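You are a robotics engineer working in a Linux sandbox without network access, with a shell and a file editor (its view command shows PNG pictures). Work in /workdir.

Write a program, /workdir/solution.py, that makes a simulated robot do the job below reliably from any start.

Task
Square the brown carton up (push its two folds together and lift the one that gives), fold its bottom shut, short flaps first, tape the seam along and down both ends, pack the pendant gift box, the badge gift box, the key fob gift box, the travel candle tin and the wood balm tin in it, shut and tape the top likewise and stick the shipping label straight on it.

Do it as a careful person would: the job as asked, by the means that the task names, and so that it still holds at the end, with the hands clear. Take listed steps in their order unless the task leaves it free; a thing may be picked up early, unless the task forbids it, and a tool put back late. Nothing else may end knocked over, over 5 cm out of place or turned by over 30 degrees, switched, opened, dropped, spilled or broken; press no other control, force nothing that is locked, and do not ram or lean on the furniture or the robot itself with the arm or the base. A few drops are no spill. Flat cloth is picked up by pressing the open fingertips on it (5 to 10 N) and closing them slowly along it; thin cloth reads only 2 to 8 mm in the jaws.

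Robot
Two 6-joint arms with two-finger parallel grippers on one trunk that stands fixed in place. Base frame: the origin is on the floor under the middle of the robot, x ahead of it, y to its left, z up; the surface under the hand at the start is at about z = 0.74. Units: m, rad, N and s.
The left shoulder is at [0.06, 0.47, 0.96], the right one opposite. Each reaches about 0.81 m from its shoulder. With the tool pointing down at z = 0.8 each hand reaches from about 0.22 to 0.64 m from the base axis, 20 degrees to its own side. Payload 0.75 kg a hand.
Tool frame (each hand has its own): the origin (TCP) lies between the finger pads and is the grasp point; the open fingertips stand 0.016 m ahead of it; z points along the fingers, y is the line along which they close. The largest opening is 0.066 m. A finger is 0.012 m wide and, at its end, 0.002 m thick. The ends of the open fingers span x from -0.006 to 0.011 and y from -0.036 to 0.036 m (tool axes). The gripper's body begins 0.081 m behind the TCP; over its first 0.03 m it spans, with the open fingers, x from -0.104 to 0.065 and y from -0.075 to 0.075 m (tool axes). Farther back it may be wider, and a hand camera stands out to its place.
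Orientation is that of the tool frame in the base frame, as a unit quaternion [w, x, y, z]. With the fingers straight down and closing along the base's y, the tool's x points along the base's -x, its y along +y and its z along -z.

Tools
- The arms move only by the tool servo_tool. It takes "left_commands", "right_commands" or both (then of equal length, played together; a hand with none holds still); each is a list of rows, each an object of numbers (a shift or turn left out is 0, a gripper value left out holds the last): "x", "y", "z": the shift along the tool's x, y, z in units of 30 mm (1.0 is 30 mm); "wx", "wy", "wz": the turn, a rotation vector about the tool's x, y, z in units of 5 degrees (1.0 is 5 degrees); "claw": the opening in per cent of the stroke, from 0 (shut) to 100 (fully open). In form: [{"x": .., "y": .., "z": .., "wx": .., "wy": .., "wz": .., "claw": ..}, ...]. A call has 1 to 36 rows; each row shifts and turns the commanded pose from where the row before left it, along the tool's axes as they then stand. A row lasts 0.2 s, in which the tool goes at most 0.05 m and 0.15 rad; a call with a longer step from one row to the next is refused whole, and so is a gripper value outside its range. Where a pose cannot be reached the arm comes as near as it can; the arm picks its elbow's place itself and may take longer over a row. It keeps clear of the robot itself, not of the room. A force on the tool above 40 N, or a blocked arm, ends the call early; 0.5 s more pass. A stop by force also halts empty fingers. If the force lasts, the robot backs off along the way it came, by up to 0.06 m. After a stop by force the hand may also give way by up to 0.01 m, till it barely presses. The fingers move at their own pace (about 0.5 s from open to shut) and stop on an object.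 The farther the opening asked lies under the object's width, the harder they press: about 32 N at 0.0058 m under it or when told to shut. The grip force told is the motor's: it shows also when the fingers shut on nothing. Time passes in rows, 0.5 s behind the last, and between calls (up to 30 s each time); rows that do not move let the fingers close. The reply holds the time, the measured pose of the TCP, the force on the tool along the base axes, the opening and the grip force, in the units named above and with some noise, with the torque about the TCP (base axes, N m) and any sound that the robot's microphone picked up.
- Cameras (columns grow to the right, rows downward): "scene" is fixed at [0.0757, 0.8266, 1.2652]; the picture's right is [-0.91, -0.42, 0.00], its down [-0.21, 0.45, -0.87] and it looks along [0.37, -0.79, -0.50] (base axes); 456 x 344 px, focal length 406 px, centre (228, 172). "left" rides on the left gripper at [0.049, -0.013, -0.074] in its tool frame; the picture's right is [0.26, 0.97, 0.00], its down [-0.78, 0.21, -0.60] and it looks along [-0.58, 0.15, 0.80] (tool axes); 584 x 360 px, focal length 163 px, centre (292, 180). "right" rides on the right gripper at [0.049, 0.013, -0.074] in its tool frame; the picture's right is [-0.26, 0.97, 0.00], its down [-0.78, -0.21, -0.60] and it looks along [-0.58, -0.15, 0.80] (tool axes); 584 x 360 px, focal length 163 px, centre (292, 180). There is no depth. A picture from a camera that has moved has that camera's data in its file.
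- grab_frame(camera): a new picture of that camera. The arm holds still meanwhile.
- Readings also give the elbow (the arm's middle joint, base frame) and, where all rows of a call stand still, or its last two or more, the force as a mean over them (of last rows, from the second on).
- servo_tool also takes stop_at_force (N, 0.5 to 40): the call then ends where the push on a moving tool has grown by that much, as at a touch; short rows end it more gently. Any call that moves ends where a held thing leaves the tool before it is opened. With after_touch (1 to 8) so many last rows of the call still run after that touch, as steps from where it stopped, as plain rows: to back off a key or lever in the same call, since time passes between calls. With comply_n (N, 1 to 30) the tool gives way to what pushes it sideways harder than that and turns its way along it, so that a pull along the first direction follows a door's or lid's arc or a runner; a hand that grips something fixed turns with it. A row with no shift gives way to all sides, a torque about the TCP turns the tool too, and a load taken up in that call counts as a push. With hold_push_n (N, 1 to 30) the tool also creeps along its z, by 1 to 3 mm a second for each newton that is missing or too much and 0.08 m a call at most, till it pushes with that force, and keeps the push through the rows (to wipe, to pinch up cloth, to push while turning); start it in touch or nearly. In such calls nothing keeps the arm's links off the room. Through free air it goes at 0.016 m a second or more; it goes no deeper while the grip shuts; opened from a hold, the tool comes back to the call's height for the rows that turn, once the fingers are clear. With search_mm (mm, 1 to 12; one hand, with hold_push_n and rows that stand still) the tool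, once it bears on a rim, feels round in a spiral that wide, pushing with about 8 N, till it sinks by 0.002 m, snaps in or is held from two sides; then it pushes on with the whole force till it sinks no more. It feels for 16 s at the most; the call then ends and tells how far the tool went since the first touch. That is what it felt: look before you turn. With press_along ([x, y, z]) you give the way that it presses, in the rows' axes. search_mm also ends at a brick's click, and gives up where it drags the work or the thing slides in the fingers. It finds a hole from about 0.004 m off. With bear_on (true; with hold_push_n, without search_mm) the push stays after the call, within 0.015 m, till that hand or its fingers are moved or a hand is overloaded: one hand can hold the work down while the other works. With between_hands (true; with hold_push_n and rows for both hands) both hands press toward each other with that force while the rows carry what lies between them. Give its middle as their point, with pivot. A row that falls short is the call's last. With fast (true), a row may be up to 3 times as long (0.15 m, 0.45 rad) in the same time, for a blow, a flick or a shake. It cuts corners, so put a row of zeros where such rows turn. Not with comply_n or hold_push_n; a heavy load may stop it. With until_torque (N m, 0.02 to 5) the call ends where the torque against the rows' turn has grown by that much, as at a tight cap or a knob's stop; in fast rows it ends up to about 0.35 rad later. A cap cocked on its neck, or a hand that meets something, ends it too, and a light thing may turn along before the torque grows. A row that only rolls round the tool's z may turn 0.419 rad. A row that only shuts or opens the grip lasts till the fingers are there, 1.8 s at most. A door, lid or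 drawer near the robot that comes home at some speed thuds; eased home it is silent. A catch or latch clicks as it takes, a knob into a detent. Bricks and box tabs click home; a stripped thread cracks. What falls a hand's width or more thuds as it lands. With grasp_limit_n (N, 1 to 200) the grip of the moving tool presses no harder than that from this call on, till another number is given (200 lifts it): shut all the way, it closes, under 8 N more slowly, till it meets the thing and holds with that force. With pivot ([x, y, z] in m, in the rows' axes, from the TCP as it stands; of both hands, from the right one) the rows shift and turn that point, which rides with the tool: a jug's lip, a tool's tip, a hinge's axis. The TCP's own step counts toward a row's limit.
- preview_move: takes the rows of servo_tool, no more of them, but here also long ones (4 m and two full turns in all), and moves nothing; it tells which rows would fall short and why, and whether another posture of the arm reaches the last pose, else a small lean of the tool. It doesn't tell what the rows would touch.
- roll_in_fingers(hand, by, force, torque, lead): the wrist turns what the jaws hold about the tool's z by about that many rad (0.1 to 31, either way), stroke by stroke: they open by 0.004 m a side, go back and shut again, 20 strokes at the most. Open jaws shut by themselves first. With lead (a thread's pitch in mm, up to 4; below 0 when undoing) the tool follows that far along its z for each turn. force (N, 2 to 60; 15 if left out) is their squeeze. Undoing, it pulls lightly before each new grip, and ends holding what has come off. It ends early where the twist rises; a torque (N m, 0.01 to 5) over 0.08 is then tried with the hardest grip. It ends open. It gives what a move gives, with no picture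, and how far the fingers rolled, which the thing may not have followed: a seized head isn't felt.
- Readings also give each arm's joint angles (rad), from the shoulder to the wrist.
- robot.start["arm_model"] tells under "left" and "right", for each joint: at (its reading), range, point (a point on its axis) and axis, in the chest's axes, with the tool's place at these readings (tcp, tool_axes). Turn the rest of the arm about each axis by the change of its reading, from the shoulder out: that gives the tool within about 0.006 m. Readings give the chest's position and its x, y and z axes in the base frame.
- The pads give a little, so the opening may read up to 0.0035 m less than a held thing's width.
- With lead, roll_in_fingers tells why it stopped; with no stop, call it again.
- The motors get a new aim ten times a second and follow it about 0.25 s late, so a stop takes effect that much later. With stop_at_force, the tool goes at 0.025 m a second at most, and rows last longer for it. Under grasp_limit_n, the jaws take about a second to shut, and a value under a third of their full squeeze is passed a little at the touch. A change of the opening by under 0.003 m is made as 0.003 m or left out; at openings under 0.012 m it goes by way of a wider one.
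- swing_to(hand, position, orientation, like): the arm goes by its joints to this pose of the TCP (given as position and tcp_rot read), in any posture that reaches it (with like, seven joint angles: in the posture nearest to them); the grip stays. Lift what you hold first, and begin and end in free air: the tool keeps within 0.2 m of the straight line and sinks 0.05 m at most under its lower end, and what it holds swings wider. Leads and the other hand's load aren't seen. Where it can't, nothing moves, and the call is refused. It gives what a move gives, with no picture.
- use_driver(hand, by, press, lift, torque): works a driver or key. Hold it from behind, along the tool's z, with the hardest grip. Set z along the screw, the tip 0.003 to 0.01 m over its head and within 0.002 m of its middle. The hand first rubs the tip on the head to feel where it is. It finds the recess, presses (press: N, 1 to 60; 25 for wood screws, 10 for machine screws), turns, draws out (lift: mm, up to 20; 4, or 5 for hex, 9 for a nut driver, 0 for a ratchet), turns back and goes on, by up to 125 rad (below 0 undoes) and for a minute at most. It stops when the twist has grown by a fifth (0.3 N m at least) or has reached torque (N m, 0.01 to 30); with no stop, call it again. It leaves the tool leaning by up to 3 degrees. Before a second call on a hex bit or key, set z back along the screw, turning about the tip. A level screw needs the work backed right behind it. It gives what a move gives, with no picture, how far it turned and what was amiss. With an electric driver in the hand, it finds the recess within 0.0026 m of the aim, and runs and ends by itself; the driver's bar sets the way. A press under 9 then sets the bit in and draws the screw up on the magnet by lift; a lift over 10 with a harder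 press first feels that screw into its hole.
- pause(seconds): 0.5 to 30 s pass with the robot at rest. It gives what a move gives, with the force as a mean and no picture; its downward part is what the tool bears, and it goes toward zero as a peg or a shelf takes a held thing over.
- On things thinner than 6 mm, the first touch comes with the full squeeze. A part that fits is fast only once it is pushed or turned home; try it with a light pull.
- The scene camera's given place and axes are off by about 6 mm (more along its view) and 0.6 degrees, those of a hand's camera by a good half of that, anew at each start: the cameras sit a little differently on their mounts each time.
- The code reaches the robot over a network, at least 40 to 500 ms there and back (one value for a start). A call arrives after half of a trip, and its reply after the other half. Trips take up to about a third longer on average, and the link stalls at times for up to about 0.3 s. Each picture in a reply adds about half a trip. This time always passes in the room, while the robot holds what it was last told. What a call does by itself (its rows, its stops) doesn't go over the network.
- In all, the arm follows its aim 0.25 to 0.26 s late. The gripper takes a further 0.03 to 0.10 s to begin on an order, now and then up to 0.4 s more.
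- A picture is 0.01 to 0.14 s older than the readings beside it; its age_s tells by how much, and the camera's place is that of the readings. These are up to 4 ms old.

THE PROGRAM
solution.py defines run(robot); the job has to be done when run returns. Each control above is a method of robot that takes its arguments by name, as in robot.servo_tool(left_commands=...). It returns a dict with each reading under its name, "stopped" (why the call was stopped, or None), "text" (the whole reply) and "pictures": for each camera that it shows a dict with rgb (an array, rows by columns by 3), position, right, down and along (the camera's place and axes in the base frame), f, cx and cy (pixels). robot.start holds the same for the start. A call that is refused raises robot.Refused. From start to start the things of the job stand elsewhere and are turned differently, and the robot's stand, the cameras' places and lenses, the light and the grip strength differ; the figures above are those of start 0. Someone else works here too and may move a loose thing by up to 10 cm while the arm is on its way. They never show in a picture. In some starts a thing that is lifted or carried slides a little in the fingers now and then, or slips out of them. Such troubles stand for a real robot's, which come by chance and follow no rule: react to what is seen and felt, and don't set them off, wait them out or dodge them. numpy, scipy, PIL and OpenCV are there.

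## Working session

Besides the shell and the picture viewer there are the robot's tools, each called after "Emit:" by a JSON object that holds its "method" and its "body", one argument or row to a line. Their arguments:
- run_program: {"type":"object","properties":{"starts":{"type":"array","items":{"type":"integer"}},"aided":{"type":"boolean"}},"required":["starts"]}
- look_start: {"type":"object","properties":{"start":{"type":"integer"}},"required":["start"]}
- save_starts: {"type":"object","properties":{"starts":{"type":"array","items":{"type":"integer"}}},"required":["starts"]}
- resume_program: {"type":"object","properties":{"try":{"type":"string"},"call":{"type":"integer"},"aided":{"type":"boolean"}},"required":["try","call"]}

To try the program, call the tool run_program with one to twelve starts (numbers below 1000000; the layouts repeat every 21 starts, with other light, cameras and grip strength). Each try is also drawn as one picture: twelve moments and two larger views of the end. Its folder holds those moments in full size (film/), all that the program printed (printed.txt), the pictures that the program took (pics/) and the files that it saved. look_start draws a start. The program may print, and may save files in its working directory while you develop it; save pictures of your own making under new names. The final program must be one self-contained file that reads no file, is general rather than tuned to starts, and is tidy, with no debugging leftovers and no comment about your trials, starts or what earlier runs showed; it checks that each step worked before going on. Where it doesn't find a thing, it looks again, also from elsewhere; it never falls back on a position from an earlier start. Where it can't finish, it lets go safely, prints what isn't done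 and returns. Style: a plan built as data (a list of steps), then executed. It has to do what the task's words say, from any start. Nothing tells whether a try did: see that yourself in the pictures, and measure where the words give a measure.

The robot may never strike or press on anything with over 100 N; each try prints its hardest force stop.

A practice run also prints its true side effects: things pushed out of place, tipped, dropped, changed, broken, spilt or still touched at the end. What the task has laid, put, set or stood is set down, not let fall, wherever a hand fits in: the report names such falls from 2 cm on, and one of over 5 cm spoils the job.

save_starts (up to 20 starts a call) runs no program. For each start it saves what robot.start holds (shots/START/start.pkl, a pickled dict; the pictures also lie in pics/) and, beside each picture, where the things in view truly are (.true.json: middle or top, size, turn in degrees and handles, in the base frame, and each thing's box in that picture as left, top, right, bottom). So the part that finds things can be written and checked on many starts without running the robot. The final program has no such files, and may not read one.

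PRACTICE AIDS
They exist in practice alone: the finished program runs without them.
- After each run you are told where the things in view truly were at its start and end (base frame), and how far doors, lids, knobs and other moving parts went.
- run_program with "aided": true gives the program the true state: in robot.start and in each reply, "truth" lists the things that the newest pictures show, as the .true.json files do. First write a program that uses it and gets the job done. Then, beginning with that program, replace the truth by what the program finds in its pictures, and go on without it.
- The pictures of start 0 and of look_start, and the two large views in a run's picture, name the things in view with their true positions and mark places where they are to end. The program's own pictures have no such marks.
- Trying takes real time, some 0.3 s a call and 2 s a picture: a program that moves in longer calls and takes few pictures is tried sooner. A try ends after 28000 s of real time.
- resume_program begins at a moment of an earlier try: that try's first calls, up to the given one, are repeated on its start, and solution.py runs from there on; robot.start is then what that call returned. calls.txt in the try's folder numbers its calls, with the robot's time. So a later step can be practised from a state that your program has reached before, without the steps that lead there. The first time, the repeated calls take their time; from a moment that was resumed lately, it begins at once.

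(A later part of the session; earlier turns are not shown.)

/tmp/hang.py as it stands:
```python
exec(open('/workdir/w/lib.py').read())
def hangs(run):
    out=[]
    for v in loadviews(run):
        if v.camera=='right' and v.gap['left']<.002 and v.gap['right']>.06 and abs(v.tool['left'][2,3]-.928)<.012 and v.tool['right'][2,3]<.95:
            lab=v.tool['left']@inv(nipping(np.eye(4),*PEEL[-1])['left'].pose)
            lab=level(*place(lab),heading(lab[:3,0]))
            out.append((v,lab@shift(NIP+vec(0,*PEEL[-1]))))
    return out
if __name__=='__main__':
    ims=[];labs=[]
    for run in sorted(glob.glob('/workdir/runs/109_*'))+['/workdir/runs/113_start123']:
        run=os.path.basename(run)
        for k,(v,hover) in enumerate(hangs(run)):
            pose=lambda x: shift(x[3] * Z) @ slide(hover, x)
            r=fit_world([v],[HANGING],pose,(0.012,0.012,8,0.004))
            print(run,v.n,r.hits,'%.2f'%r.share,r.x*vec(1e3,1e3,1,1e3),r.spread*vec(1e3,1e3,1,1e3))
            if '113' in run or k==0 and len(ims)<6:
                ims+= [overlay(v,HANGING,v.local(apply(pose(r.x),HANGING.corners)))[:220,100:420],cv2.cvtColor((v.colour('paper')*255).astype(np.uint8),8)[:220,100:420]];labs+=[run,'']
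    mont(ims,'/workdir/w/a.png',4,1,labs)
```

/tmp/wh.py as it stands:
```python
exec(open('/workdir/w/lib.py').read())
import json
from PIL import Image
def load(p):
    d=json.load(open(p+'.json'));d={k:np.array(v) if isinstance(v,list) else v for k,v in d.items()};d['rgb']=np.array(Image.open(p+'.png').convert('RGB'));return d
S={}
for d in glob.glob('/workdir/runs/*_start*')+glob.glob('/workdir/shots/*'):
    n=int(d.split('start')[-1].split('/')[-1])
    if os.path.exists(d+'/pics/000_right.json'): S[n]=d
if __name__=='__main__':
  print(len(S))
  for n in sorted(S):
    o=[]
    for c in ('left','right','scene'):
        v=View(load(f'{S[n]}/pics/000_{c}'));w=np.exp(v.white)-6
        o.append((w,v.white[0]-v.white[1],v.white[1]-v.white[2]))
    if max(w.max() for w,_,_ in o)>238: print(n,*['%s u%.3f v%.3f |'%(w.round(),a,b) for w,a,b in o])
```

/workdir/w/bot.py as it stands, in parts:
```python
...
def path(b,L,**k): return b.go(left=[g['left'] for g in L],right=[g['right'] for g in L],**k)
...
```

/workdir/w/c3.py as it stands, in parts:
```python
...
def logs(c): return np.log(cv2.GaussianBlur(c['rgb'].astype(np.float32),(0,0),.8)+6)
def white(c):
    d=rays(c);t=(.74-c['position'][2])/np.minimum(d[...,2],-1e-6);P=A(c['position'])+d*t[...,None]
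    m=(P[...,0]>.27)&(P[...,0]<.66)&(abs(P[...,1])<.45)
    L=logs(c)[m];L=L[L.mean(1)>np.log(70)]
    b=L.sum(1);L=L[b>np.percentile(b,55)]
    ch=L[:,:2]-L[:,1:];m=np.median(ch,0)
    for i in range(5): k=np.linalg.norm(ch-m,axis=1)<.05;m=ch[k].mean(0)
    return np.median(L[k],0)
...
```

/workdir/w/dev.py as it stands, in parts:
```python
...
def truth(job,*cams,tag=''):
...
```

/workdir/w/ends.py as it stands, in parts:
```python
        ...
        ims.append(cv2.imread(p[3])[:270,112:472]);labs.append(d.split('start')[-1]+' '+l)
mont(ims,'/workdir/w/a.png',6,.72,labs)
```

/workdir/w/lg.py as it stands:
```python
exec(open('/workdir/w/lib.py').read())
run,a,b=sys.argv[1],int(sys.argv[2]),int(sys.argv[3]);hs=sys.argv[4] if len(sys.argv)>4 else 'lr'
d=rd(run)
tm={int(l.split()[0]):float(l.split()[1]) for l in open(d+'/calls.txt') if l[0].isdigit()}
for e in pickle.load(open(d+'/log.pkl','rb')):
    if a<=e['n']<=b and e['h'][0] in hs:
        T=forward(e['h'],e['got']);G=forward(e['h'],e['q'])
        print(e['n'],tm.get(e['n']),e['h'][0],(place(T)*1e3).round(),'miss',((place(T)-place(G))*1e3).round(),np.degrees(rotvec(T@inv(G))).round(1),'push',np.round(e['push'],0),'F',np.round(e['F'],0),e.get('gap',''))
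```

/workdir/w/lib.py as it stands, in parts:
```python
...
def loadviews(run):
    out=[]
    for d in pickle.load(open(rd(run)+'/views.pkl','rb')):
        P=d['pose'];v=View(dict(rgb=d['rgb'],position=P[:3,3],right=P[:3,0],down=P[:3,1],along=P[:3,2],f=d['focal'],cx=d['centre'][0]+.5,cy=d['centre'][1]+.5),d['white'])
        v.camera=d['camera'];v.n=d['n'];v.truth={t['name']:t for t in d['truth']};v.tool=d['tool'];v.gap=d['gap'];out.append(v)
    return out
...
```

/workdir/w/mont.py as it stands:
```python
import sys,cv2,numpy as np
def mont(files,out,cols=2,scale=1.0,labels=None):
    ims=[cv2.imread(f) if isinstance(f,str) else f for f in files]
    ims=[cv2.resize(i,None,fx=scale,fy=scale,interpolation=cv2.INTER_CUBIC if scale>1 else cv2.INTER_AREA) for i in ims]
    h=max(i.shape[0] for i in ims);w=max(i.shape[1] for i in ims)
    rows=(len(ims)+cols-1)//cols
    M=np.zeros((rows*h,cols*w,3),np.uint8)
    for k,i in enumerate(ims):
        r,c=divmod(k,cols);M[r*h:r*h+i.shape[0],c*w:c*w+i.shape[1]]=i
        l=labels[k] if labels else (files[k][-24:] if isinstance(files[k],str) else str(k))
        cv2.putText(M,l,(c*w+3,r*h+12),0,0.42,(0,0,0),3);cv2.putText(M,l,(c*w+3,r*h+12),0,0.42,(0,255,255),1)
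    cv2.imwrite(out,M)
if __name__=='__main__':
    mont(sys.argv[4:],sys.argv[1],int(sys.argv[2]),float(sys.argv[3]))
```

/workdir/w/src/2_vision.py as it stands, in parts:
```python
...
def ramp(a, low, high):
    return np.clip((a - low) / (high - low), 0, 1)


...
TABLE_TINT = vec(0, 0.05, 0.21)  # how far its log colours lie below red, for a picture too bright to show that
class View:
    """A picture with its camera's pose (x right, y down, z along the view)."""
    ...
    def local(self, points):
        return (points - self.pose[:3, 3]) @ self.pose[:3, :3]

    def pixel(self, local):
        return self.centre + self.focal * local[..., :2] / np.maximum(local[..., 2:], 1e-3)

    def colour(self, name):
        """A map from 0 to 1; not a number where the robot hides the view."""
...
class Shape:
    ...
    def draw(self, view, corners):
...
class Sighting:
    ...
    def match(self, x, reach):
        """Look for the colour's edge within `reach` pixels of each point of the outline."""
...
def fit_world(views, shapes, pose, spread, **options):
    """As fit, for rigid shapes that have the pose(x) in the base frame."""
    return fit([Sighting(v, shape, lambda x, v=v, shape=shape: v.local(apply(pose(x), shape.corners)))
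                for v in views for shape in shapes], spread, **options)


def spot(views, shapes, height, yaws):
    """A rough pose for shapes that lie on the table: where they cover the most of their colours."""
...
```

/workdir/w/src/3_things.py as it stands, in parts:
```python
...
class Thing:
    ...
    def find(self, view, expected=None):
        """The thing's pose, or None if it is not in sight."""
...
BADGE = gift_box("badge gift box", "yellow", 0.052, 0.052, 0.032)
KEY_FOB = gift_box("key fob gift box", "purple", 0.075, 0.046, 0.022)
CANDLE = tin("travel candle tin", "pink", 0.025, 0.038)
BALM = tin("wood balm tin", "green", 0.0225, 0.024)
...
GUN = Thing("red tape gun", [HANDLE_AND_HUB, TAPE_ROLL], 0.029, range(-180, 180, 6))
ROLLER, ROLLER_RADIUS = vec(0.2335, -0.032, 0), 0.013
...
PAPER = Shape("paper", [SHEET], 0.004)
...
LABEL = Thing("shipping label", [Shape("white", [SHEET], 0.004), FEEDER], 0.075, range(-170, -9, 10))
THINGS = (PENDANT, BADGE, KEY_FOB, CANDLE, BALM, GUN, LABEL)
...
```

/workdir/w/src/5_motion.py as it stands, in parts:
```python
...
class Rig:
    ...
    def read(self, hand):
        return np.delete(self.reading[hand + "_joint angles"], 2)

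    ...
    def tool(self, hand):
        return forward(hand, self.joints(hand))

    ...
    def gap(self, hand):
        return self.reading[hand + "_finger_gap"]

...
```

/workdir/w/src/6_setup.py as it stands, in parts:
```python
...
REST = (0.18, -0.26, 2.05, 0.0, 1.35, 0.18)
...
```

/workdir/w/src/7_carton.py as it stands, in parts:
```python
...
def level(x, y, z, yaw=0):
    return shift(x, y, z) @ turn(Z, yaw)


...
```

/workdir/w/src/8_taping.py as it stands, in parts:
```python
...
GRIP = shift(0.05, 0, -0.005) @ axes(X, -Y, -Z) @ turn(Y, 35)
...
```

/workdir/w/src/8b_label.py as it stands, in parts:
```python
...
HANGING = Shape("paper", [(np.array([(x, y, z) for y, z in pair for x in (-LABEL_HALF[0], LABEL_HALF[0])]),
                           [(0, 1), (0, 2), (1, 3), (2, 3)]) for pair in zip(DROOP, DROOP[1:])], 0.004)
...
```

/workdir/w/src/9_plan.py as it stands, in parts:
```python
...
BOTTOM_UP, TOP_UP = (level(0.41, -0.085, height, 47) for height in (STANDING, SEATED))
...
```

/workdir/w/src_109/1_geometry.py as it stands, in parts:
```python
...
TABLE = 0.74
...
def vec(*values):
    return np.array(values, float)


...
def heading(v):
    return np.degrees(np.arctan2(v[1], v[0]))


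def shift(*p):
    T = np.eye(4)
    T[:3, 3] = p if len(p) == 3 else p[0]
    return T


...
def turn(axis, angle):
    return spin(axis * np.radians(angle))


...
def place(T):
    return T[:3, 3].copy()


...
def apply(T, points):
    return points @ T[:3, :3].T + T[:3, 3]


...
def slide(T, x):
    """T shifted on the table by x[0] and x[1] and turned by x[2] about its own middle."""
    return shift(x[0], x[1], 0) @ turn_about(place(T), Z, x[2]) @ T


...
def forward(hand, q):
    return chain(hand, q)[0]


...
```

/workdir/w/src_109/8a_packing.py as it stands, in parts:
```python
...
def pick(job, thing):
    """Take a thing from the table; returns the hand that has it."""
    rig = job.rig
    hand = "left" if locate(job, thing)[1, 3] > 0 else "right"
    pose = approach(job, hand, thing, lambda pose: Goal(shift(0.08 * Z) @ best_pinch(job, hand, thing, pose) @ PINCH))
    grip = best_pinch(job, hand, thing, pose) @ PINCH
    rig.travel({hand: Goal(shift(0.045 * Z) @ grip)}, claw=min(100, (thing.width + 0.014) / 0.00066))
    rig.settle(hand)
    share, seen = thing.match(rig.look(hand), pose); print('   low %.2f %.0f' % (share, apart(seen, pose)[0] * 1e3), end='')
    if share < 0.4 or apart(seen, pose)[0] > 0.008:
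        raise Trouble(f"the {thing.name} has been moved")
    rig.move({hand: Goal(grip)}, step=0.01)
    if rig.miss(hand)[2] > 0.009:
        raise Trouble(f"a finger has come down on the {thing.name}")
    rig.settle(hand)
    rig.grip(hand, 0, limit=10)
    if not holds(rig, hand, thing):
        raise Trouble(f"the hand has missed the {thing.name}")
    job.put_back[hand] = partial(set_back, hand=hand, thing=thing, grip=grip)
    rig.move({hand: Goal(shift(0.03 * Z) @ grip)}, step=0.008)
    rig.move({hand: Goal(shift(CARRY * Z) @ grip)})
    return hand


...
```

```bash
cd /workdir; cat w/src/3_things*; cat > /tmp/c.py <<'E'
exec(open('/workdir/w/lib.py').read())
V=[v for v in loadviews('114_start11') if v.camera=='left' and 425<v.n<447]
g=lambda m:cv2.cvtColor((np.nan_to_num(m,nan=.3)*255).astype(np.uint8),8)
ims=[];labs=[]
for v in V[:4]:
    t=v.truth.get('travel candle tin');print(v.n,t and t['centre'],CANDLE.find(v) is not None)
    T=level(.357,.379,.759);print(CANDLE.match(v,T)[0])
    p=v.pixel(v.local(place(T))).astype(int);sl=np.s_[max(p[1]-60,0):max(p[1]-60,0)+120,max(p[0]-60,0):max(p[0]-60,0)+120]
    ims+=[v.rgb[...,::-1].copy(),g(v.colour('pink'))];labs+=[str(v.n),'']
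    print(v.rgb[p[1]-2:p[1]+3,p[0]-2:p[0]+3].reshape(-1,3).max(0))
mont(ims,'/workdir/w/a.png',2,1,labs)
E
python3 /tmp/c.py;  python3 w/lg.py 114_start123 560 597 r
```

```text
# ---------------------------------------------------------------- the things

# The carton's frame lies in its middle: x along the seam, y across it, z from bottom to top.
LENGTH, WIDTH, HEIGHT, BOARD, FLAP = 0.22, 0.15, 0.101, 0.0035, 0.075
LYING = axes(Y, Z, X)
LONG, SHORT = (0, 2), (1, 3)


@dataclass
class Carton:
    pose: np.ndarray
    squared: float = 2
    flaps: dict = field(default_factory=dict)

    def boards(self):
        """Corners of the walls and flaps; flaps maps (end, wall) to the angle it is folded in by."""
        rise = WIDTH * vec(-cos(self.squared), sin(self.squared), 0)
        ring = [vec(-LENGTH / 2, -WIDTH / 2, 0), vec(LENGTH / 2, -WIDTH / 2, 0)]
        ring += [ring[1] + rise, ring[0] + rise]
        boards = []
        for wall in range(4):
            a, b = ring[wall], ring[(wall + 1) % 4]
            half, short = norm(b - a) / 2, wall % 2
            T = self.pose @ shift((a + b) / 2) @ turn(Z, heading(b - a))
            thick = (-BOARD / 2, BOARD / 2) if short else (-BOARD + 0.0005, 0.0005)
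            hinge, inset = (0.0475, 0.004) if short else (0.051, 0.0035)
            boards.append(apply(T, block((-half, half), thick, (-HEIGHT / 2, HEIGHT / 2))))
            for end in (-1, 1):
                F = T @ shift(0, sum(thick) / 2, end * hinge) @ turn(X, -end * self.flaps.get((end, wall), 0))
                boards.append(apply(F, block((inset - half, half - inset), (-BOARD / 2, BOARD / 2), (0, end * FLAP))))
        return boards

    def corners(self):
        return np.vstack(self.boards())

    def deck(self):
        """Level axes in the carton's middle, with y along the seam and to the robot's left."""
        return shift(apply(self.pose, -X * WIDTH / 2 * cos(self.squared))) @ turn(Z, heading(self.pose[:3, 0]) - 90)

    def upper_end(self):
        return 1 if self.pose[2, 2] > 0 else -1

    def long_flaps(self):
        return np.array([self.flaps.get((self.upper_end(), wall), 0) for wall in LONG])

    def folded(self, walls, angle):
        """The carton with the upper flaps of these walls at this angle."""
        return replace(self, flaps={**self.flaps, **{(self.upper_end(), wall): angle for wall in walls}})


CARTON = Shape("card", [(board, CUBE_EDGES) for board in Carton(np.eye(4)).boards()])
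FLAT_MIDDLE = shift(-WIDTH / 2, -WIDTH / 2 - 0.003, 0)
FLAT = Shape("card", [(board, CUBE_EDGES) for board in Carton(LYING @ inv(FLAT_MIDDLE)).boards()])
FLAT_YAWS = range(-75, 76, 3)


def flat_carton(on_table):
    """The flat carton with the middle of its outline at this pose."""
    return Carton(on_table @ LYING @ inv(FLAT_MIDDLE))


@dataclass
class Thing:
    """Something that lies on the table; its frame is `height` above it."""
    name: str
    shapes: list
    height: float
    yaws: range
    width: float = 0
    symmetry: int = 360

    def outline(self, pose):
        return np.vstack([shape.points(apply(pose, shape.corners)) for shape in self.shapes])

    def match(self, view, pose):
        """How well the thing fits the picture near this pose, from 0 to 1, and where it fits best."""
        result = fit_world([view], self.shapes, lambda x: slide(pose, x), (0.02, 0.02, 10),
                           reaches=(12, 12, 8, 6, 4, 4))
        return result.share * (result.hits >= 12), slide(pose, result.x)

    def shows(self, view, pose):
        """Whether the thing's colour fills its outline at this pose."""
        shape = self.shapes[0]
        mask = shape.draw(view, view.local(apply(pose, shape.corners)))
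        return (COLOURS[shape.colour](view.u, view.v, view.bright) * mask).sum() > 0.25 * mask.sum()

    def find(self, view, expected=None):
        """The thing's pose, or None if it is not in sight."""
        share, pose = (0, None) if expected is None else self.match(view, expected)
        if share < 0.7:
            rough = spot([view], self.shapes, self.height, self.yaws)
            others = [self.match(view, slide(rough, (0, 0, yaw))) for yaw in (0, 25, -25, 90)]
            share, pose = best_of([(share, pose)] + others)
        return pose if share > 0.55 else None


def gift_box(name, colour, *size):
    shape = Shape(colour, [box(*[(-side / 2, side / 2) for side in size])], 0.004)
    return Thing(name, [shape], size[2] / 2, range(-90, 90, 10), size[1], 90 if size[0] == size[1] else 180)


def tin(name, colour, radius, height):
    """A tin is known by the coloured disc on its lid."""
    disc = Shape(colour, [drum(0, 0, radius - 0.0027, (height / 2,))], 0.004)
    return Thing(name, [disc], height / 2, range(1), 2 * radius, 20)


PENDANT = gift_box("pendant gift box", "teal", 0.06, 0.045, 0.026)
BADGE = gift_box("badge gift box", "yellow", 0.052, 0.052, 0.032)
KEY_FOB = gift_box("key fob gift box", "purple", 0.075, 0.046, 0.022)
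CANDLE = tin("travel candle tin", "pink", 0.025, 0.038)
BALM = tin("wood balm tin", "green", 0.0225, 0.024)

# The tape gun's frame lies in the middle of its handle: x toward the roller, y toward the roll.
HANDLE_SECTION = vec((0.01, -0.012), (0.01, 0.012), (0.006, 0.016), (-0.006, 0.016))
HANDLE = prism(np.vstack([HANDLE_SECTION, -HANDLE_SECTION]), (-0.058, 0.07))
HUB = vec(0.129, 0.026, 0)
HANDLE_AND_HUB = Shape("red", [(np.roll(HANDLE[0], 1, 1), HANDLE[1]), drum(*HUB[:2], 0.0365, (0.0245,))], 0.003)
TAPE_ROLL = Shape("orange", [drum(*HUB[:2], 0.053, (-0.024, 0.024))])
GUN = Thing("red tape gun", [HANDLE_AND_HUB, TAPE_ROLL], 0.029, range(-180, 180, 6))
ROLLER, ROLLER_RADIUS = vec(0.2335, -0.032, 0), 0.013
GUN_WEIGHT, GUN_BALANCE = 4.5, vec(0.115, 0.015, 0)

# The label's frame lies in its middle, with y from its free end toward the back of the feeder.
LABEL_HALF = vec(0.038, 0.057)
SHEET = prism(LABEL_HALF * vec((1, 1), (-1, 1), (-1, -1), (1, -1)), (0,))
PAPER = Shape("paper", [SHEET], 0.004)
FEEDER = Shape("slate", [box((-0.058, 0.058), (-0.023, 0.083), (-0.073, -0.002))], 0.012)
LABEL = Thing("shipping label", [Shape("white", [SHEET], 0.004), FEEDER], 0.075, range(-170, -9, 10))
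THINGS = (PENDANT, BADGE, KEY_FOB, CANDLE, BALM, GUN, LABEL)


def fingertip(side):
    tip = block((-0.002, 0.0083), side * vec(0.0334, 0.0337), (0.0158,))
    root = block((-0.0073, 0.0143), side * vec(0.0336, 0.047), (-0.014,))
    return np.vstack([tip, root]), [(0, 1), (0, 2), (1, 3), (2, 3), (0, 4), (1, 5), (2, 6), (3, 7)]


OPEN_FINGERS = Shape("dark", [fingertip(1), fingertip(-1)], step=0.002)

428 [0.405, 0.4, 0.759] False
0.0
[209 196 179]
432 [0.405, 0.4, 0.759] True
0.0
[255 255 249]
434 [0.357, 0.379, 0.759] False
0.0
[255 205 230]
436 [0.357, 0.379, 0.759] False
0.0
[255 212 232]
560 932.6 r [ 624. -295.  904.] miss [-0.  0.  1.] [ 0.1 -0.2 -0.1] push [0. 0. 0.] F [-0.  1. -4.] 21.7
561 933.7 r [ 620. -293.  903.] miss [ 1. -4. -0.] [-0.  -0.5 -0.4] push [-1.  1.  0.] F [12. -1. -8.] 21.7
562 934.7 r [ 620. -293.  904.] miss [ 1. -4. -1.] [-0.1 -0.5 -0.4] push [-1.  1.  0.] F [10. -1. -9.] 21.7
563 935.9 r [ 620. -293.  905.] miss [ 1. -4.  0.] [ 0.  -0.7 -0.4] push [-2.  2.  0.] F [ 12.  -2. -10.] 21.7
564 937.2 r [ 625. -295.  910.] miss [0. 0. 5.] [ 0.1 -0.6  0.1] push [0. 0. 0.] F [-8.  1. -3.] 21.7
565 938.4 r [ 626. -295.  917.] miss [ 0.  1. -2.] [ 0.  -0.1  0.3] push [0. 0. 0.] F [ 2.  1. -8.] 21.7
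567 939.8 r [ 625. -296.  918.] miss [ 0.  0. -1.] [0.  0.  0.1] push [0. 0. 0.] F [12.  1. -8.] 21.7
568 940.7 r [ 625. -296.  917.] miss [-0.  0. -2.] [0.  0.1 0.1] push [0. 0. 0.] F [ 8. -1. -8.] 21.7
569 941.7 r [ 625. -296.  918.] miss [ 0.  0. -1.] [0.1 0.1 0.1] push [0. 0. 0.] F [ 8. -0. -9.] 21.7
570 942.9 r [ 621. -294.  922.] miss [ 2. -3.  3.] [-0.  -0.8 -0.5] push [-1.  1.  0.] F [13. -3. -8.] 21.7
571 943.9 r [ 621. -294.  921.] miss [ 1. -3.  3.] [-0.1 -0.9 -0.5] push [-1.  1.  0.] F [ 7. -1. -6.] 21.7
572 944.8 r [ 621. -294.  921.] miss [ 1. -3.  3.] [-0.1 -0.9 -0.5] push [-2.  2.  0.] F [ 5. -2. -5.] 21.7
573 946.2 r [ 626. -296.  927.] miss [1. 0. 8.] [-0.1 -0.9 -0. ] push [0. 0. 0.] F [-9.  1. -3.] 21.7
574 952.5 r [ 508. -188. 1057.] miss [ 0. -2.  2.] [-0.1 -0.2 -0.1] push [0. 0. 0.] F [ 8.  4. -4.] 21.7
575 953.5 r [ 500. -179. 1056.] miss [-0. -2.  3.] [-0.2 -0.3 -0. ] push [0. 0. 0.] F [ 8.  4. -4.] 21.7
577 955.1 r [ 506. -190. 1057.] miss [-1. -3.  5.] [-0.6 -0.4  0. ] push [0. 0. 0.] F [-0.  0. -1.] 21.7
578 956.0 r [ 506. -189. 1053.] miss [-0. -2.  1.] [ 0.1  0.4 -0.3] push [0. 0. 0.] F [ 0.  0. -1.] 21.7
579 957.0 r [ 507. -187. 1051.] miss [ 0. -0. -1.] [-0.1 -0.   0.1] push [0. 0. 0.] F [-4. -2. -2.] 21.7
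580 958.1 r [ 507. -187. 1052.] miss [ 0.  0. -0.] [ 0.1  0.2 -0.1] push [0. 0. 0.] F [-2. -1. -4.] 21.7
581 959.5 r [ 510. -194. 1038.] miss [ 4. -7. -6.] [-2.5 -1.8  0.4] push [-0.  0. -6.] F [ 3. -2. -2.] 21.7
582 963.7 r [ 459. -153. 1022.] miss [ 25. -35. -14.] [-7.9 -4.7 -1.1] push [-0.  0. -6.] F [16. -2. -5.] 26.1
583 965.5 r [ 433. -120. 1054.] miss [-1. -1.  1.] [-0.4 -0.1 -0.2] push [0. 0. 0.] F [-1.  1. -5.] 21.7
588 974.6 r [ 448. -133. 1052.] miss [-1. -1. -0.] [ 0.   0.6 -0.2] push [0. 0. 0.] F [-6. -2. -2.] 21.7
593 979.2 r [ 450. -135. 1054.] miss [0. 0. 3.] [ 0.4 -0.   0.2] push [0. 0. 0.] F [ 6.  5. -4.] 21.7
594 980.2 r [ 450. -134. 1054.] miss [0. 0. 3.] [ 0.7  0.1 -0.4] push [0. 0. 0.] F [ 4.  2. -0.] 21.7
595 981.2 r [ 450. -135. 1053.] miss [ 0. -0.  2.] [ 0.9  0.4 -0.5] push [0. 0. 0.] F [1. 1. 2.] 21.7
596 982.2 r [ 449. -134. 1053.] miss [-0.  1.  3.] [0.8 0.2 0.1] push [0. 0. 0.] F [0. 1. 3.] 21.7
597 983.5 r [ 450. -135. 1052.] miss [ 1.  0. 10.] [ 1.4 -0.4  0. ] push [-0.  0. -6.] F [ 0. -0. 13.] 21.7
```

View /workdir/w/a.png

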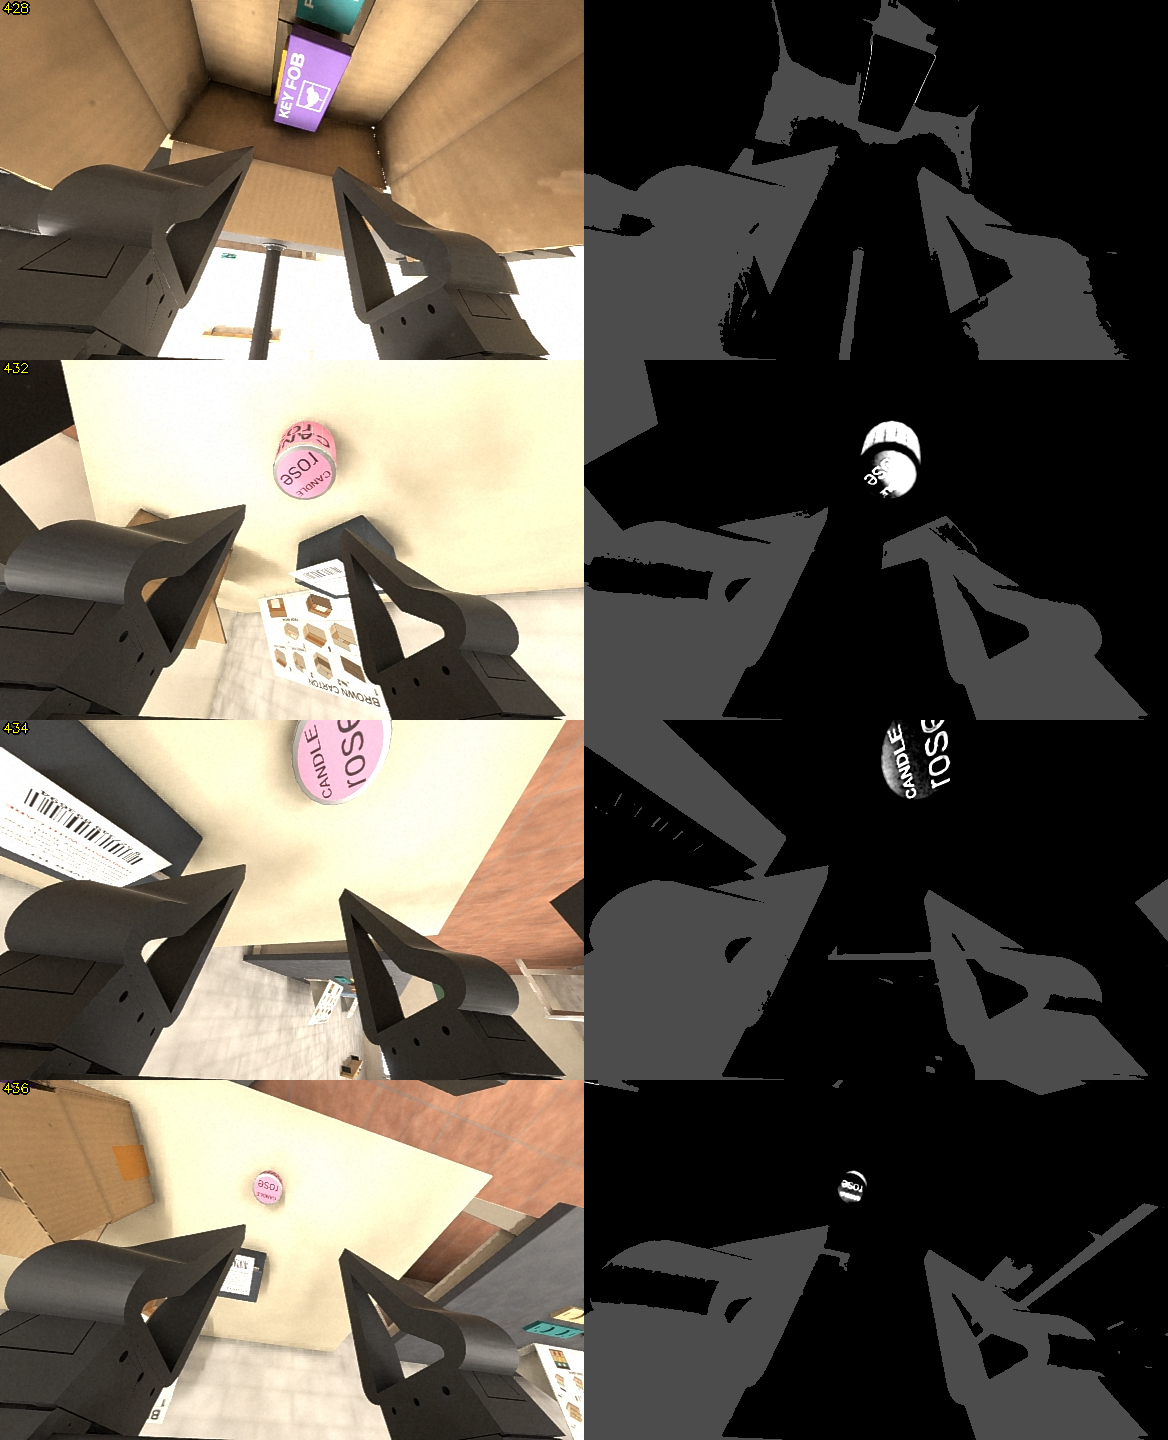

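```bash
cd /workdir; cat > /tmp/sk2.py <<'E'
exec(open('/workdir/w/lib.py').read())
at=apply(inv(GRIP),ROLLER);D=TOP_UP[:3,:3]
for run in sorted(glob.glob('/workdir/runs/109_*')+glob.glob('/workdir/runs/11[34]_*')):
    o=[]
    for e in pickle.load(open(run+'/log.pkl','rb')):
        if e['h']=='right' and e['w']>0 and abs(e['push'][2]+6)<.01:
            o.append('%3.0f,%3.0f,%3.0f|'%tuple((apply(forward('right',e['got']),at)-apply(forward('right',e['q']),at))@D*1e3))
    print(os.path.basename(run)[:12],' '.join(o[0::4]),' end',' '.join(o[3::4]))
E
python3 /tmp/sk2.py; cat > /tmp/wh3.py <<'E'
exec(open('/tmp/wh.py').read().split("if __name__")[0])
W=np.array([[np.exp(View(load(f'{S[n]}/pics/000_{c}')).white)[0]-6 for c in ('left','right','scene')] for n in sorted(S)])
print(np.percentile(W,(0,3,10,50,90,97,100),axis=0).T.round())
E
python3 /tmp/wh3.py; cat w/src/8a*; nproc
```

```text
109_start25  -3,  0, -2|  -2,  0, -4|  end   1, -0, -1|  -2, -5, -3|
109_start26   1, -0, -2|  -1, -1, -2|  end   2, -6, -2|  -1, -3, -2|
109_start27  -1, -1, -2|  -1,  0, -3|  end  -1, -5, -1|  -1, -5, -1|
109_start28  -2, -2, -2|  -2, -3, -3|  end  -1, -2, -1|  -2, -4, -1|
109_start34   1, -2, -0|  -2, -1, -2|  end   1, -4, -1|  -1, -5, -1|
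109_start35  -1, -4, -1|  -0, -0, -1|  end   1, -5, -2|  -2, -6, -2|
109_start36  -1, -2, -2|  -2, -1, -2|  end  -0, -2, -2|   3, -7, -0|
109_start37  -2, -0, -3|  -3,  0, -3|  end  -0, -7, -1|  -0, -6, -1|
109_start38   1, -4, -0|  -1, -2, -2|  end   1, -7, -0|  -0, -7, -1|
109_start39  -1, -0, -3|  -2, -2, -4|  end   1, -6, -0|  -0, -5, -2|
109_start41  -1,  1, -2|  -2, -1, -3|  end   0, -3, -3|  -3, -4, -1|
109_start44  -3, -3, -3|  -3, -1, -3|  end   0, -7, -2|  -1, -7, -2|
113_start123  -1,  1, -5|  -3, -2, -6|  -2, -1, -5|  end  -3, -0, -6|  -1, -4, -5|  -2, -5, -5|
114_start11   1, -2,  1|  end   0, -7, -1|
114_start117  -1, -0, -2|  -0, -5, -3|  end   0, -3, -0|   2, -6,  1|
114_start123  -1,  1, -1|  -5,-17, -8|  -1, -6, -0|  end   1, -8,  1|  -1, -1, -2|
114_start44  -1, -2, -1|  -3, -3, -2|  end   1, -9,  0|   1, -9,  1|
[[164. 171. 174. 195. 218. 225. 254.]
 [165. 175. 183. 201. 229. 239. 254.]
 [160. 172. 178. 197. 210. 215. 220.]]


# ---------------------------------------------------------------- packing

FLOOR, CARRY = -0.048, 0.22
# The hand in the frame of a thing's foot. It leans toward its camera, and so fits into the carton.
PINCH = shift(0.013 * Z) @ DOWN @ turn(Y, -22) @ shift(-TIP[0], 0, -0.008)
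HAND_HULL = np.vstack([
    block((-0.002, 0.008), (-0.033, 0.033), (0.016,)), block((-0.007, 0.014), (-0.04, 0.04), (0,)),
    block((-0.01, 0.018), (-0.05, 0.05), (-0.02, -0.045)), block((-0.02, 0.02), (-0.078, 0.078), (-0.075,)),
    block((0.062,), (-0.03, 0, 0.03), (-0.071, -0.091)), block((0.03,), (0,), (-0.12, -0.15))])


def best_pinch(job, hand, thing, pose):
    """The frame of the thing's foot, turned so that hand and arm have the most room."""
    others = [other.outline(job.places[other.name]) for other in THINGS
              if other is not thing and job.places.get(other.name) is not None]
    others = np.vstack(others + [CARTON.points(job.carton.corners())])

    def room(foot):
        try:
            joints = [job.rig.arms[hand].solve(shift(0, 0, lift) @ foot @ PINCH, REST) for lift in (0, 0.08)]
        except Trouble:
            return -1
        gap = norm(apply(foot @ PINCH, HAND_HULL)[:, None] - others, axis=2).min()
        ease = min(min(q[4] / 0.4, (q[2] - 0.6) / 0.4, (2.9 - abs(q[5])) / 0.4) for q in joints)
        return min(gap / 0.025, ease, 1) - 0.03 * abs(joints[0][5])

    return max((pose @ shift(0, 0, -thing.height) @ turn(Z, yaw) for yaw in range(0, 360, thing.symmetry)), key=room)


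def holds(rig, hand, thing):
    return abs(rig.gap(hand) - thing.width + 0.001) < 0.005


def set_back(job, hand, thing, grip):
    rig = job.rig
    if holds(rig, hand, thing):
        rig.nudge(**{hand: Z * max(0, 0.97 - place(rig.goal(hand).pose)[2])})
        carry(rig, hand, shift(CARRY * Z) @ grip)
        rig.move({hand: Goal(grip)}, step=0.012)


def carry(rig, hand, pose):
    """Turn the wrist first and travel then, so that the hand keeps its height."""
    q = rig.arms[hand].solve(pose)
    rig.travel({hand: np.r_[rig.arms[hand].q[:5], q[5]]}, {hand: q})


def pick(job, thing):
    """Take a thing from the table; returns the hand that has it."""
    rig = job.rig
    hand = "left" if locate(job, thing)[1, 3] > 0 else "right"
    pose = approach(job, hand, thing, lambda pose: Goal(shift(0.08 * Z) @ best_pinch(job, hand, thing, pose) @ PINCH))
    grip = best_pinch(job, hand, thing, pose) @ PINCH
    rig.travel({hand: Goal(shift(0.045 * Z) @ grip)}, claw=min(100, (thing.width + 0.014) / 0.00066))
    rig.settle(hand)
    share, seen = thing.match(rig.look(hand), pose)
    if share < 0.4 or apart(seen, pose)[0] > 0.008:
        raise Trouble(f"the {thing.name} has been moved")
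    rig.move({hand: Goal(grip)}, step=0.01)
    if rig.miss(hand)[2] > 0.009:
        raise Trouble(f"a finger has come down on the {thing.name}")
    rig.settle(hand)
    rig.grip(hand, 0, limit=10)
    if not holds(rig, hand, thing):
        raise Trouble(f"the hand has missed the {thing.name}")
    job.put_back[hand] = partial(set_back, hand=hand, thing=thing, grip=grip)
    rig.move({hand: Goal(shift(0.03 * Z) @ grip)}, step=0.008)
    rig.move({hand: Goal(shift(CARRY * Z) @ grip)})
    return hand


def pack(job, thing, berth):
    """Set a thing down with its foot at `berth` in the carton's level frame."""
    rig = job.rig
    hand = pick(job, thing)

    def at_height(z, lean=0):
        pose = job.carton.deck() @ berth @ PINCH
        pose = shift(0, 0, z - pose[2, 3]) @ pose
        return {hand: Goal(turn_about(place(pose), X, -SIDE[hand] * lean) @ pose)}

    carry(rig, hand, at_height(0.985, 25)[hand].pose)
    if not holds(rig, hand, thing):
        raise Trouble(f"the {thing.name} has slipped from the hand")
    track(job)
    foot = job.carton.deck() @ berth
    goal = foot @ PINCH
    rig.move(at_height(0.97, 20), at_height(0.885))
    rig.settle(hand)
    rig.move({hand: Goal(shift(0.012 * Z) @ goal)}, step=0.012)
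    rig.settle(hand)
    rig.move({hand: Goal(shift(-0.002 * Z) @ goal)}, step=0.004)
    rig.grip(hand, min(100, (thing.width + 0.01) / 0.00066))
    job.put_back.clear()
    job.places[thing.name] = None
    rig.move(at_height(0.885), step=0.012)
    packed = thing.shows(rig.look(hand), foot @ shift(0, 0, thing.height))
    rig.move(at_height(0.985, 25))
    rig.travel({hand: REST}, claw=100)
    if not packed:
        raise Trouble(f"the {thing.name} is not in its place in the carton")
2
```

```bash
cd /workdir; cat > /tmp/ex.py <<'E'
exec(open('/workdir/w/lib.py').read())
exec(sys.stdin.read())
def regain(v,level_):
    g=level_/(np.exp(v.white[0])-6) if level_ else 1
    rgb=np.clip(v.rgb*g,0,254.5).astype(np.uint8);w=np.log(np.clip((np.exp(v.white)-6)*g,0,254.5)+6)
    if w[0]>np.log(256): w=np.minimum(w,w[0]-TABLE_TINT)
    P=v.pose;x=View(dict(rgb=rgb,position=P[:3,3],right=P[:3,0],down=P[:3,1],along=P[:3,2],f=v.focal,cx=v.centre[0]+.5,cy=v.centre[1]+.5),w.astype(np.float32));return x
LV=(0,150,235,265,300);R={}
for run in ('109_start25','109_start27','109_start34','109_start36','109_start39','109_start44'):
    V=[v for v in loadviews(run) if v.camera!='scene']
    for th in THINGS:
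        cases=[]
        for v in V:
            t=v.truth.get(th.name)
            if not t or t['tilt']>3 or abs(t['centre'][2]-TABLE-th.height)>.003 or min(v.gap.values())<.06 and v.gap[v.camera]<.05: continue
            if th is GUN: T=level(*t['handles'][0],heading(np.subtract(t['centre'],t['handles'][0]))-10.2)
            else: T=level(*t['centre'],t['yaw'])
            if norm(place(T)-place(v.pose))>.42: continue
            s,P=max((th.match(v,T@turn(Z,a)) for a in ((0,) if th in (GUN,CANDLE,BALM,LABEL) else (0,90))),key=lambda p:p[0])
            if s>.72: cases.append((v,P))
        for v,P in cases[::max(1,len(cases)//4)]:
            for L in LV:
                f=th.find(regain(v,L))
                R.setdefault(th.name,{}).setdefault(L,[]).append(np.nan if f is None else norm(place(f)-place(P))*1e3)
for k,d in R.items():
    print(k[:10].ljust(10),len(d[0]),*['| %d: lost %2d wrong %d err %.1f'%(L,np.isnan(a).sum(),(np.array(a)>8).sum(),np.nanmedian(a)) for L,a in d.items()])
E
time python3 /tmp/ex.py </dev/null
```

```text
pendant gi 30 | 0: lost  0 wrong 2 err 0.1 | 150: lost  0 wrong 2 err 0.1 | 235: lost  0 wrong 2 err 0.1 | 265: lost  0 wrong 2 err 0.4 | 300: lost  0 wrong 2 err 0.5
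badge gift 28 | 0: lost  0 wrong 0 err 0.1 | 150: lost  0 wrong 0 err 0.1 | 235: lost  2 wrong 0 err 0.4 | 265: lost  5 wrong 0 err 0.4 | 300: lost  6 wrong 0 err 0.8
key fob gi 29 | 0: lost  0 wrong 2 err 0.1 | 150: lost  0 wrong 2 err 0.2 | 235: lost  1 wrong 1 err 0.2 | 265: lost  0 wrong 2 err 0.3 | 300: lost  0 wrong 2 err 0.4
travel can 29 | 0: lost  1 wrong 0 err 0.0 | 150: lost  1 wrong 0 err 0.1 | 235: lost 10 wrong 0 err 0.1 | 265: lost 19 wrong 0 err 0.1 | 300: lost 20 wrong 0 err 0.1
wood balm  31 | 0: lost  1 wrong 1 err 0.1 | 150: lost  1 wrong 1 err 0.1 | 235: lost  1 wrong 1 err 0.1 | 265: lost  1 wrong 1 err 0.2 | 300: lost  3 wrong 2 err 0.3
red tape g 31 | 0: lost  0 wrong 2 err 0.0 | 150: lost  0 wrong 2 err 0.1 | 235: lost  0 wrong 2 err 0.1 | 265: lost  0 wrong 2 err 0.2 | 300: lost  1 wrong 2 err 0.3
shipping l 28 | 0: lost  9 wrong 0 err 0.0 | 150: lost  8 wrong 0 err 0.0 | 235: lost  9 wrong 0 err 0.1 | 265: lost 15 wrong 0 err 0.2 | 300: lost 22 wrong 0 err 0.4
real	1m57.410s
user	1m56.435s
sys	0m1.078s
```

```bash
cd /workdir; python3 - <<'E'
import glob
def rep(pat,a,b):
    f=glob.glob('/workdir/w/src/'+pat+'*')[0];s=open(f).read()
    assert s.count(a)==1,(pat,s.count(a));open(f,'w').write(s.replace(a,b))
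rep('2_vision','''        logs -= self.white
''','''        red_burnt_out = ramp(logs[..., 0], *np.log((252, 259))) * ramp(logs[..., 0] - logs[..., 1], 0.02, 0.1)
        logs[..., 0] += 0.12 * red_burnt_out
        logs -= self.white
''')
E
cat > /tmp/ex2.py <<'E'
src=open('/tmp/ex.py').read();exec(src[:src.index('LV=')]);exec(open('/tmp/hang.py').read().split("if __name__")[0].split('\n',1)[1])
LV=(0,235,265,300)
g=lambda m:cv2.cvtColor((np.nan_to_num(m,nan=.3)*255).astype(np.uint8),8)
ims=[];labs=[]
for run in ('109_start25','109_start27','109_start34','109_start36','109_start39','109_start44','114_start117'):
    A=loadviews(run);V=[v for v in A if v.camera=='left' and 'shipping label' in v.truth and abs(v.truth['shipping label']['centre'][2]-.815)<.002]
    H=hangs(run);V=[v for v in V if v.n<H[0][0].n]
    t=V[-1].truth['shipping label'];T=level(*t['centre'],t['yaw'])
    first=[v for v in V if norm(place(v.tool['left'])-place(forward('left',vec(*REST))))<.03][0]
    last=[v for v in A if v.camera=='right'][-1];t=last.truth['shipping label'];T2=level(*t['centre'],t['yaw'])
    o=[]
    for L in LV:
        f=LABEL.find(regain(first,L));a=regain(V[-2],L);b=regain(V[-1],L);h=regain(H[0][0],L);l=regain(last,L)
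        r=fit_world([h],[HANGING],lambda x: shift(x[3] * Z) @ slide(H[0][1], x),(0.012,0.012,8,0.004))
        r2=fit_world([l],[PAPER],lambda x: slide(T2, x), (0.012, 0.012, 6))
        o.append('%s %.2f %.2f h%.2f(%2.0f) l%.2f'%('--' if f is None else '%2.0f'%(1e3*norm(place(f)-place(T))),LABEL.match(a,T)[0],LABEL.match(b,T)[0],r.share,r.x[0]*1e3,r2.share))
        if L==300 and run[-2:] in('25','34'):
            for x,c in ((regain(first,L),'white'),(a,'white'),(b,'white'),(h,'paper')): ims+=[x.rgb[...,::-1].copy(),g(x.colour(c))]+[g(x.colour('slate'))]*(c=='white');labs+=['']*(2+(c=='white'))
            ims.append(g(l.colour('paper')));labs.append('lying')
    print(run[-3:],' | '.join(o))
mont(ims,'/workdir/w/a.png',6,.45,labs)
E
python3 /tmp/ex.py </dev/null & python3 /tmp/ex2.py </dev/null > /tmp/o2; wait; cat /tmp/o2
```

```text
pendant gi 30 | 0: lost  0 wrong 2 err 0.1 | 150: lost  0 wrong 2 err 0.1 | 235: lost  0 wrong 2 err 0.1 | 265: lost  0 wrong 2 err 0.4 | 300: lost  0 wrong 2 err 0.5
badge gift 28 | 0: lost  0 wrong 0 err 0.1 | 150: lost  0 wrong 0 err 0.1 | 235: lost  2 wrong 0 err 0.2 | 265: lost  4 wrong 0 err 0.6 | 300: lost  5 wrong 0 err 0.5
key fob gi 29 | 0: lost  0 wrong 2 err 0.1 | 150: lost  0 wrong 2 err 0.2 | 235: lost  1 wrong 1 err 0.2 | 265: lost  0 wrong 2 err 0.3 | 300: lost  0 wrong 2 err 0.4
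travel can 29 | 0: lost  1 wrong 0 err 0.0 | 150: lost  1 wrong 0 err 0.1 | 235: lost  2 wrong 0 err 0.2 | 265: lost 11 wrong 1 err 0.2 | 300: lost 17 wrong 0 err 0.1
wood balm  31 | 0: lost  1 wrong 1 err 0.1 | 150: lost  1 wrong 1 err 0.1 | 235: lost  1 wrong 1 err 0.1 | 265: lost  1 wrong 1 err 0.2 | 300: lost  3 wrong 2 err 0.3
red tape g 31 | 0: lost  0 wrong 2 err 0.0 | 150: lost  0 wrong 2 err 0.1 | 235: lost  0 wrong 2 err 0.1 | 265: lost  0 wrong 2 err 0.3 | 300: lost  1 wrong 2 err 0.2
shipping l 28 | 0: lost  9 wrong 0 err 0.0 | 150: lost  8 wrong 0 err 0.0 | 235: lost  9 wrong 0 err 0.1 | 265: lost 15 wrong 0 err 0.2 | 300: lost 22 wrong 0 err 0.4
t25  4 0.91 0.93 h1.02( 0) l1.00 |  5 0.91 0.93 h1.02( 0) l1.00 | -- 0.91 0.91 h1.02( 0) l1.00 | -- 0.90 0.90 h0.36(-5) l1.00
t27 -- 0.98 0.94 h1.00( 1) l1.00 | -- 0.98 0.94 h1.00( 1) l1.00 | -- 0.99 0.93 h1.00( 1) l1.00 | -- 0.72 0.71 h0.98( 1) l1.00
t34  8 0.91 0.91 h1.00( 0) l1.00 |  3 0.91 0.91 h1.00( 0) l1.00 | -- 0.91 0.91 h1.00( 1) l1.00 | -- 0.91 0.87 h0.88( 1) l1.00
t36 -- 1.00 0.94 h1.00( 1) l1.00 | -- 0.99 0.94 h1.00( 1) l1.00 | -- 0.97 0.94 h1.00( 1) l1.00 | -- 0.89 0.84 h0.50( 1) l1.00
t39  6 0.92 0.95 h1.00( 1) l1.00 |  6 0.92 0.95 h1.00( 1) l1.00 |  6 0.93 0.96 h1.00( 1) l1.00 | -- 0.91 0.93 h1.00( 1) l1.00
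t44 -- 0.96 0.86 h1.00( 2) l0.57 | -- 0.96 0.85 h1.00( 2) l0.55 | -- 0.95 0.86 h0.98( 2) l0.60 | -- 0.79 0.64 h1.00( 2) l0.60
117 12 0.62 0.65 h1.00(-2) l1.00 | 12 0.64 0.66 h1.00(-2) l1.00 | 12 0.64 0.64 h1.00(-2) l1.00 | -- 0.57 0.58 h0.98(-2) l1.00
```

View /workdir/w/a.png

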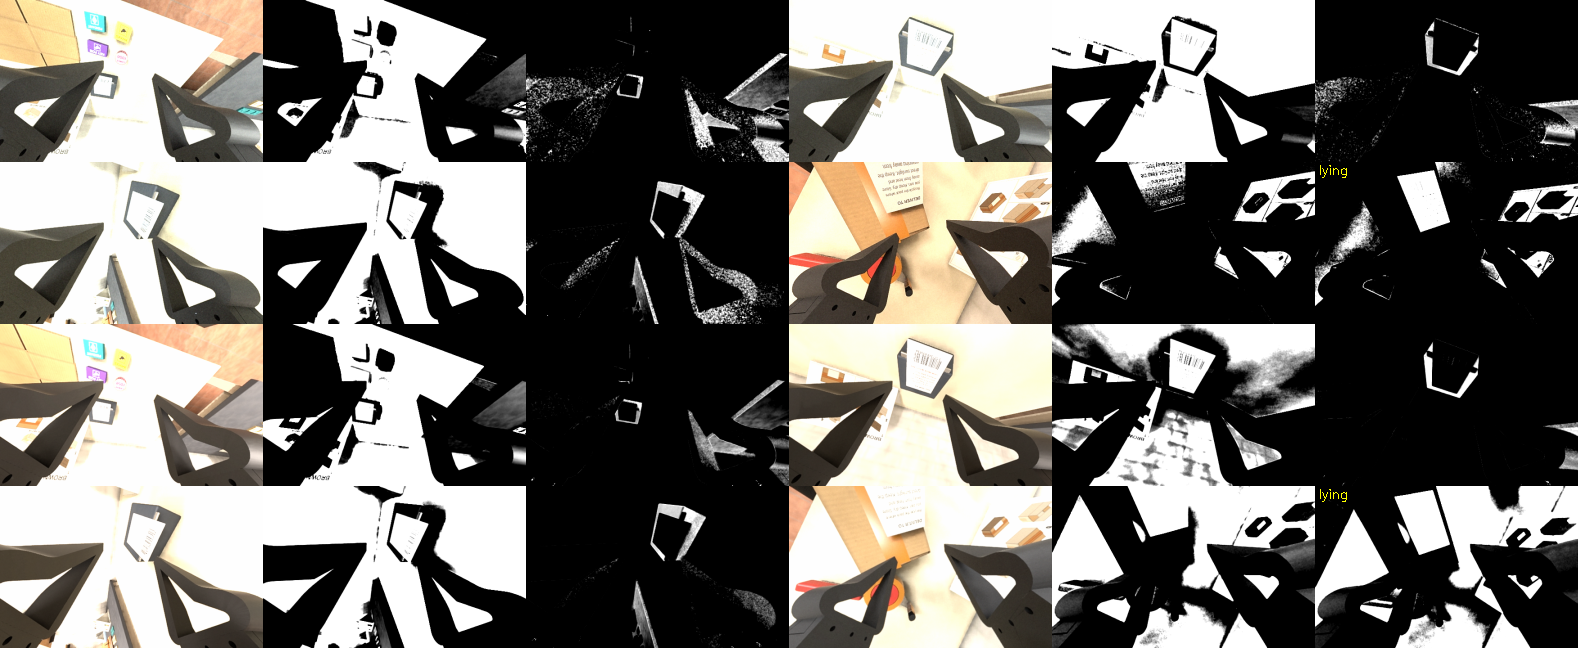

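```bash
cd /workdir; cat > /tmp/ex3.py <<'E'
src=open('/tmp/ex.py').read();exec(src[:src.index('LV=')]);exec(open('/tmp/hang.py').read().split("if __name__")[0].split('\n',1)[1])
g=lambda m:cv2.cvtColor((np.nan_to_num(m,nan=.3)*255).astype(np.uint8),8)
ims=[];labs=[]
def crop(v,P,maps,lab,r=70):
    p=v.pixel(v.local(place(P))).astype(int);y,x=np.clip(p[1]-r,0,360-2*r),np.clip(p[0]-r,0,584-2*r);sl=np.s_[y:y+2*r,x:x+2*r]
    for im in [v.rgb[...,::-1]]+[g(v.colour(m)) for m in maps]: ims.append(cv2.resize(im[sl],(180,180)));labs.append(lab);lab=''
run='114_start117';A=loadviews(run);H=hangs(run)
V=[v for v in A if v.camera=='left' and 'shipping label' in v.truth and abs(v.truth['shipping label']['centre'][2]-.815)<.002 and v.n<H[0][0].n];t=V[-1].truth['shipping label'];T=level(*t['centre'],t['yaw'])
for v in V[-2:]: crop(v,T,['white','slate','dark'],'117',90)
v=[v for v in loadviews('109_start44') if v.camera=='right'][-1];t=v.truth['shipping label'];crop(v,level(*t['centre']),['paper'],'44',120)
for th,col,nmax in ((CANDLE,'pink',10),(BADGE,'yellow',5)):
  n=0
  for run in ('109_start25','109_start27','109_start34','109_start36','109_start39','109_start44'):
    cases=[]
    for v in loadviews(run):
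        t=v.truth.get(th.name)
        if v.camera=='scene' or not t or t['tilt']>3 or abs(t['centre'][2]-TABLE-th.height)>.003 or v.gap[v.camera]<.05: continue
        T=level(*t['centre'],t['yaw'])
        if norm(place(T)-place(v.pose))>.42: continue
        s,P=th.match(v,T)
        if s>.72: cases.append((v,P))
    for v,P in cases[::max(1,len(cases)//4)]:
        x=regain(v,265)
        if n<nmax and th.find(x) is None:
            n+=1;crop(x,P,[col],'%.2f %.0f'%(th.match(x,P)[0],1e3*norm(place(spot([x],th.shapes,th.height,th.yaws))-place(P))),40)
            m=th.shapes[0].draw(x,x.local(apply(P,th.shapes[0].corners)))>0;print(col,np.percentile(x.rgb[m],65,axis=0),np.median(x.u[m]).round(2),np.median(x.v[m]).round(2))
mont(ims,'/workdir/w/a.png',8,1,labs)
E
python3 /tmp/ex3.py </dev/null
```

```text
pink [254. 242. 254.] 0.13 -0.22
pink [254. 241. 254.] 0.16 -0.22
pink [254. 248. 254.] 0.12 -0.2
pink [254. 244. 254.] 0.09 -0.22
pink [254. 227. 238.] 0.2 -0.29
pink [254. 239. 249.] 0.13 -0.29
pink [254. 224. 233.] 0.2 -0.29
pink [254. 253. 254.] 0.06 -0.2
pink [254. 223. 254.] 0.19 -0.29
pink [254. 221. 254.] 0.2 -0.3
yellow [254. 254. 140.] -0.05 0.46
yellow [254. 254. 137.] -0.05 0.47
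yellow [254. 254. 116.] -0.09 0.56
yellow [254. 254. 136.] -0.06 0.45
```

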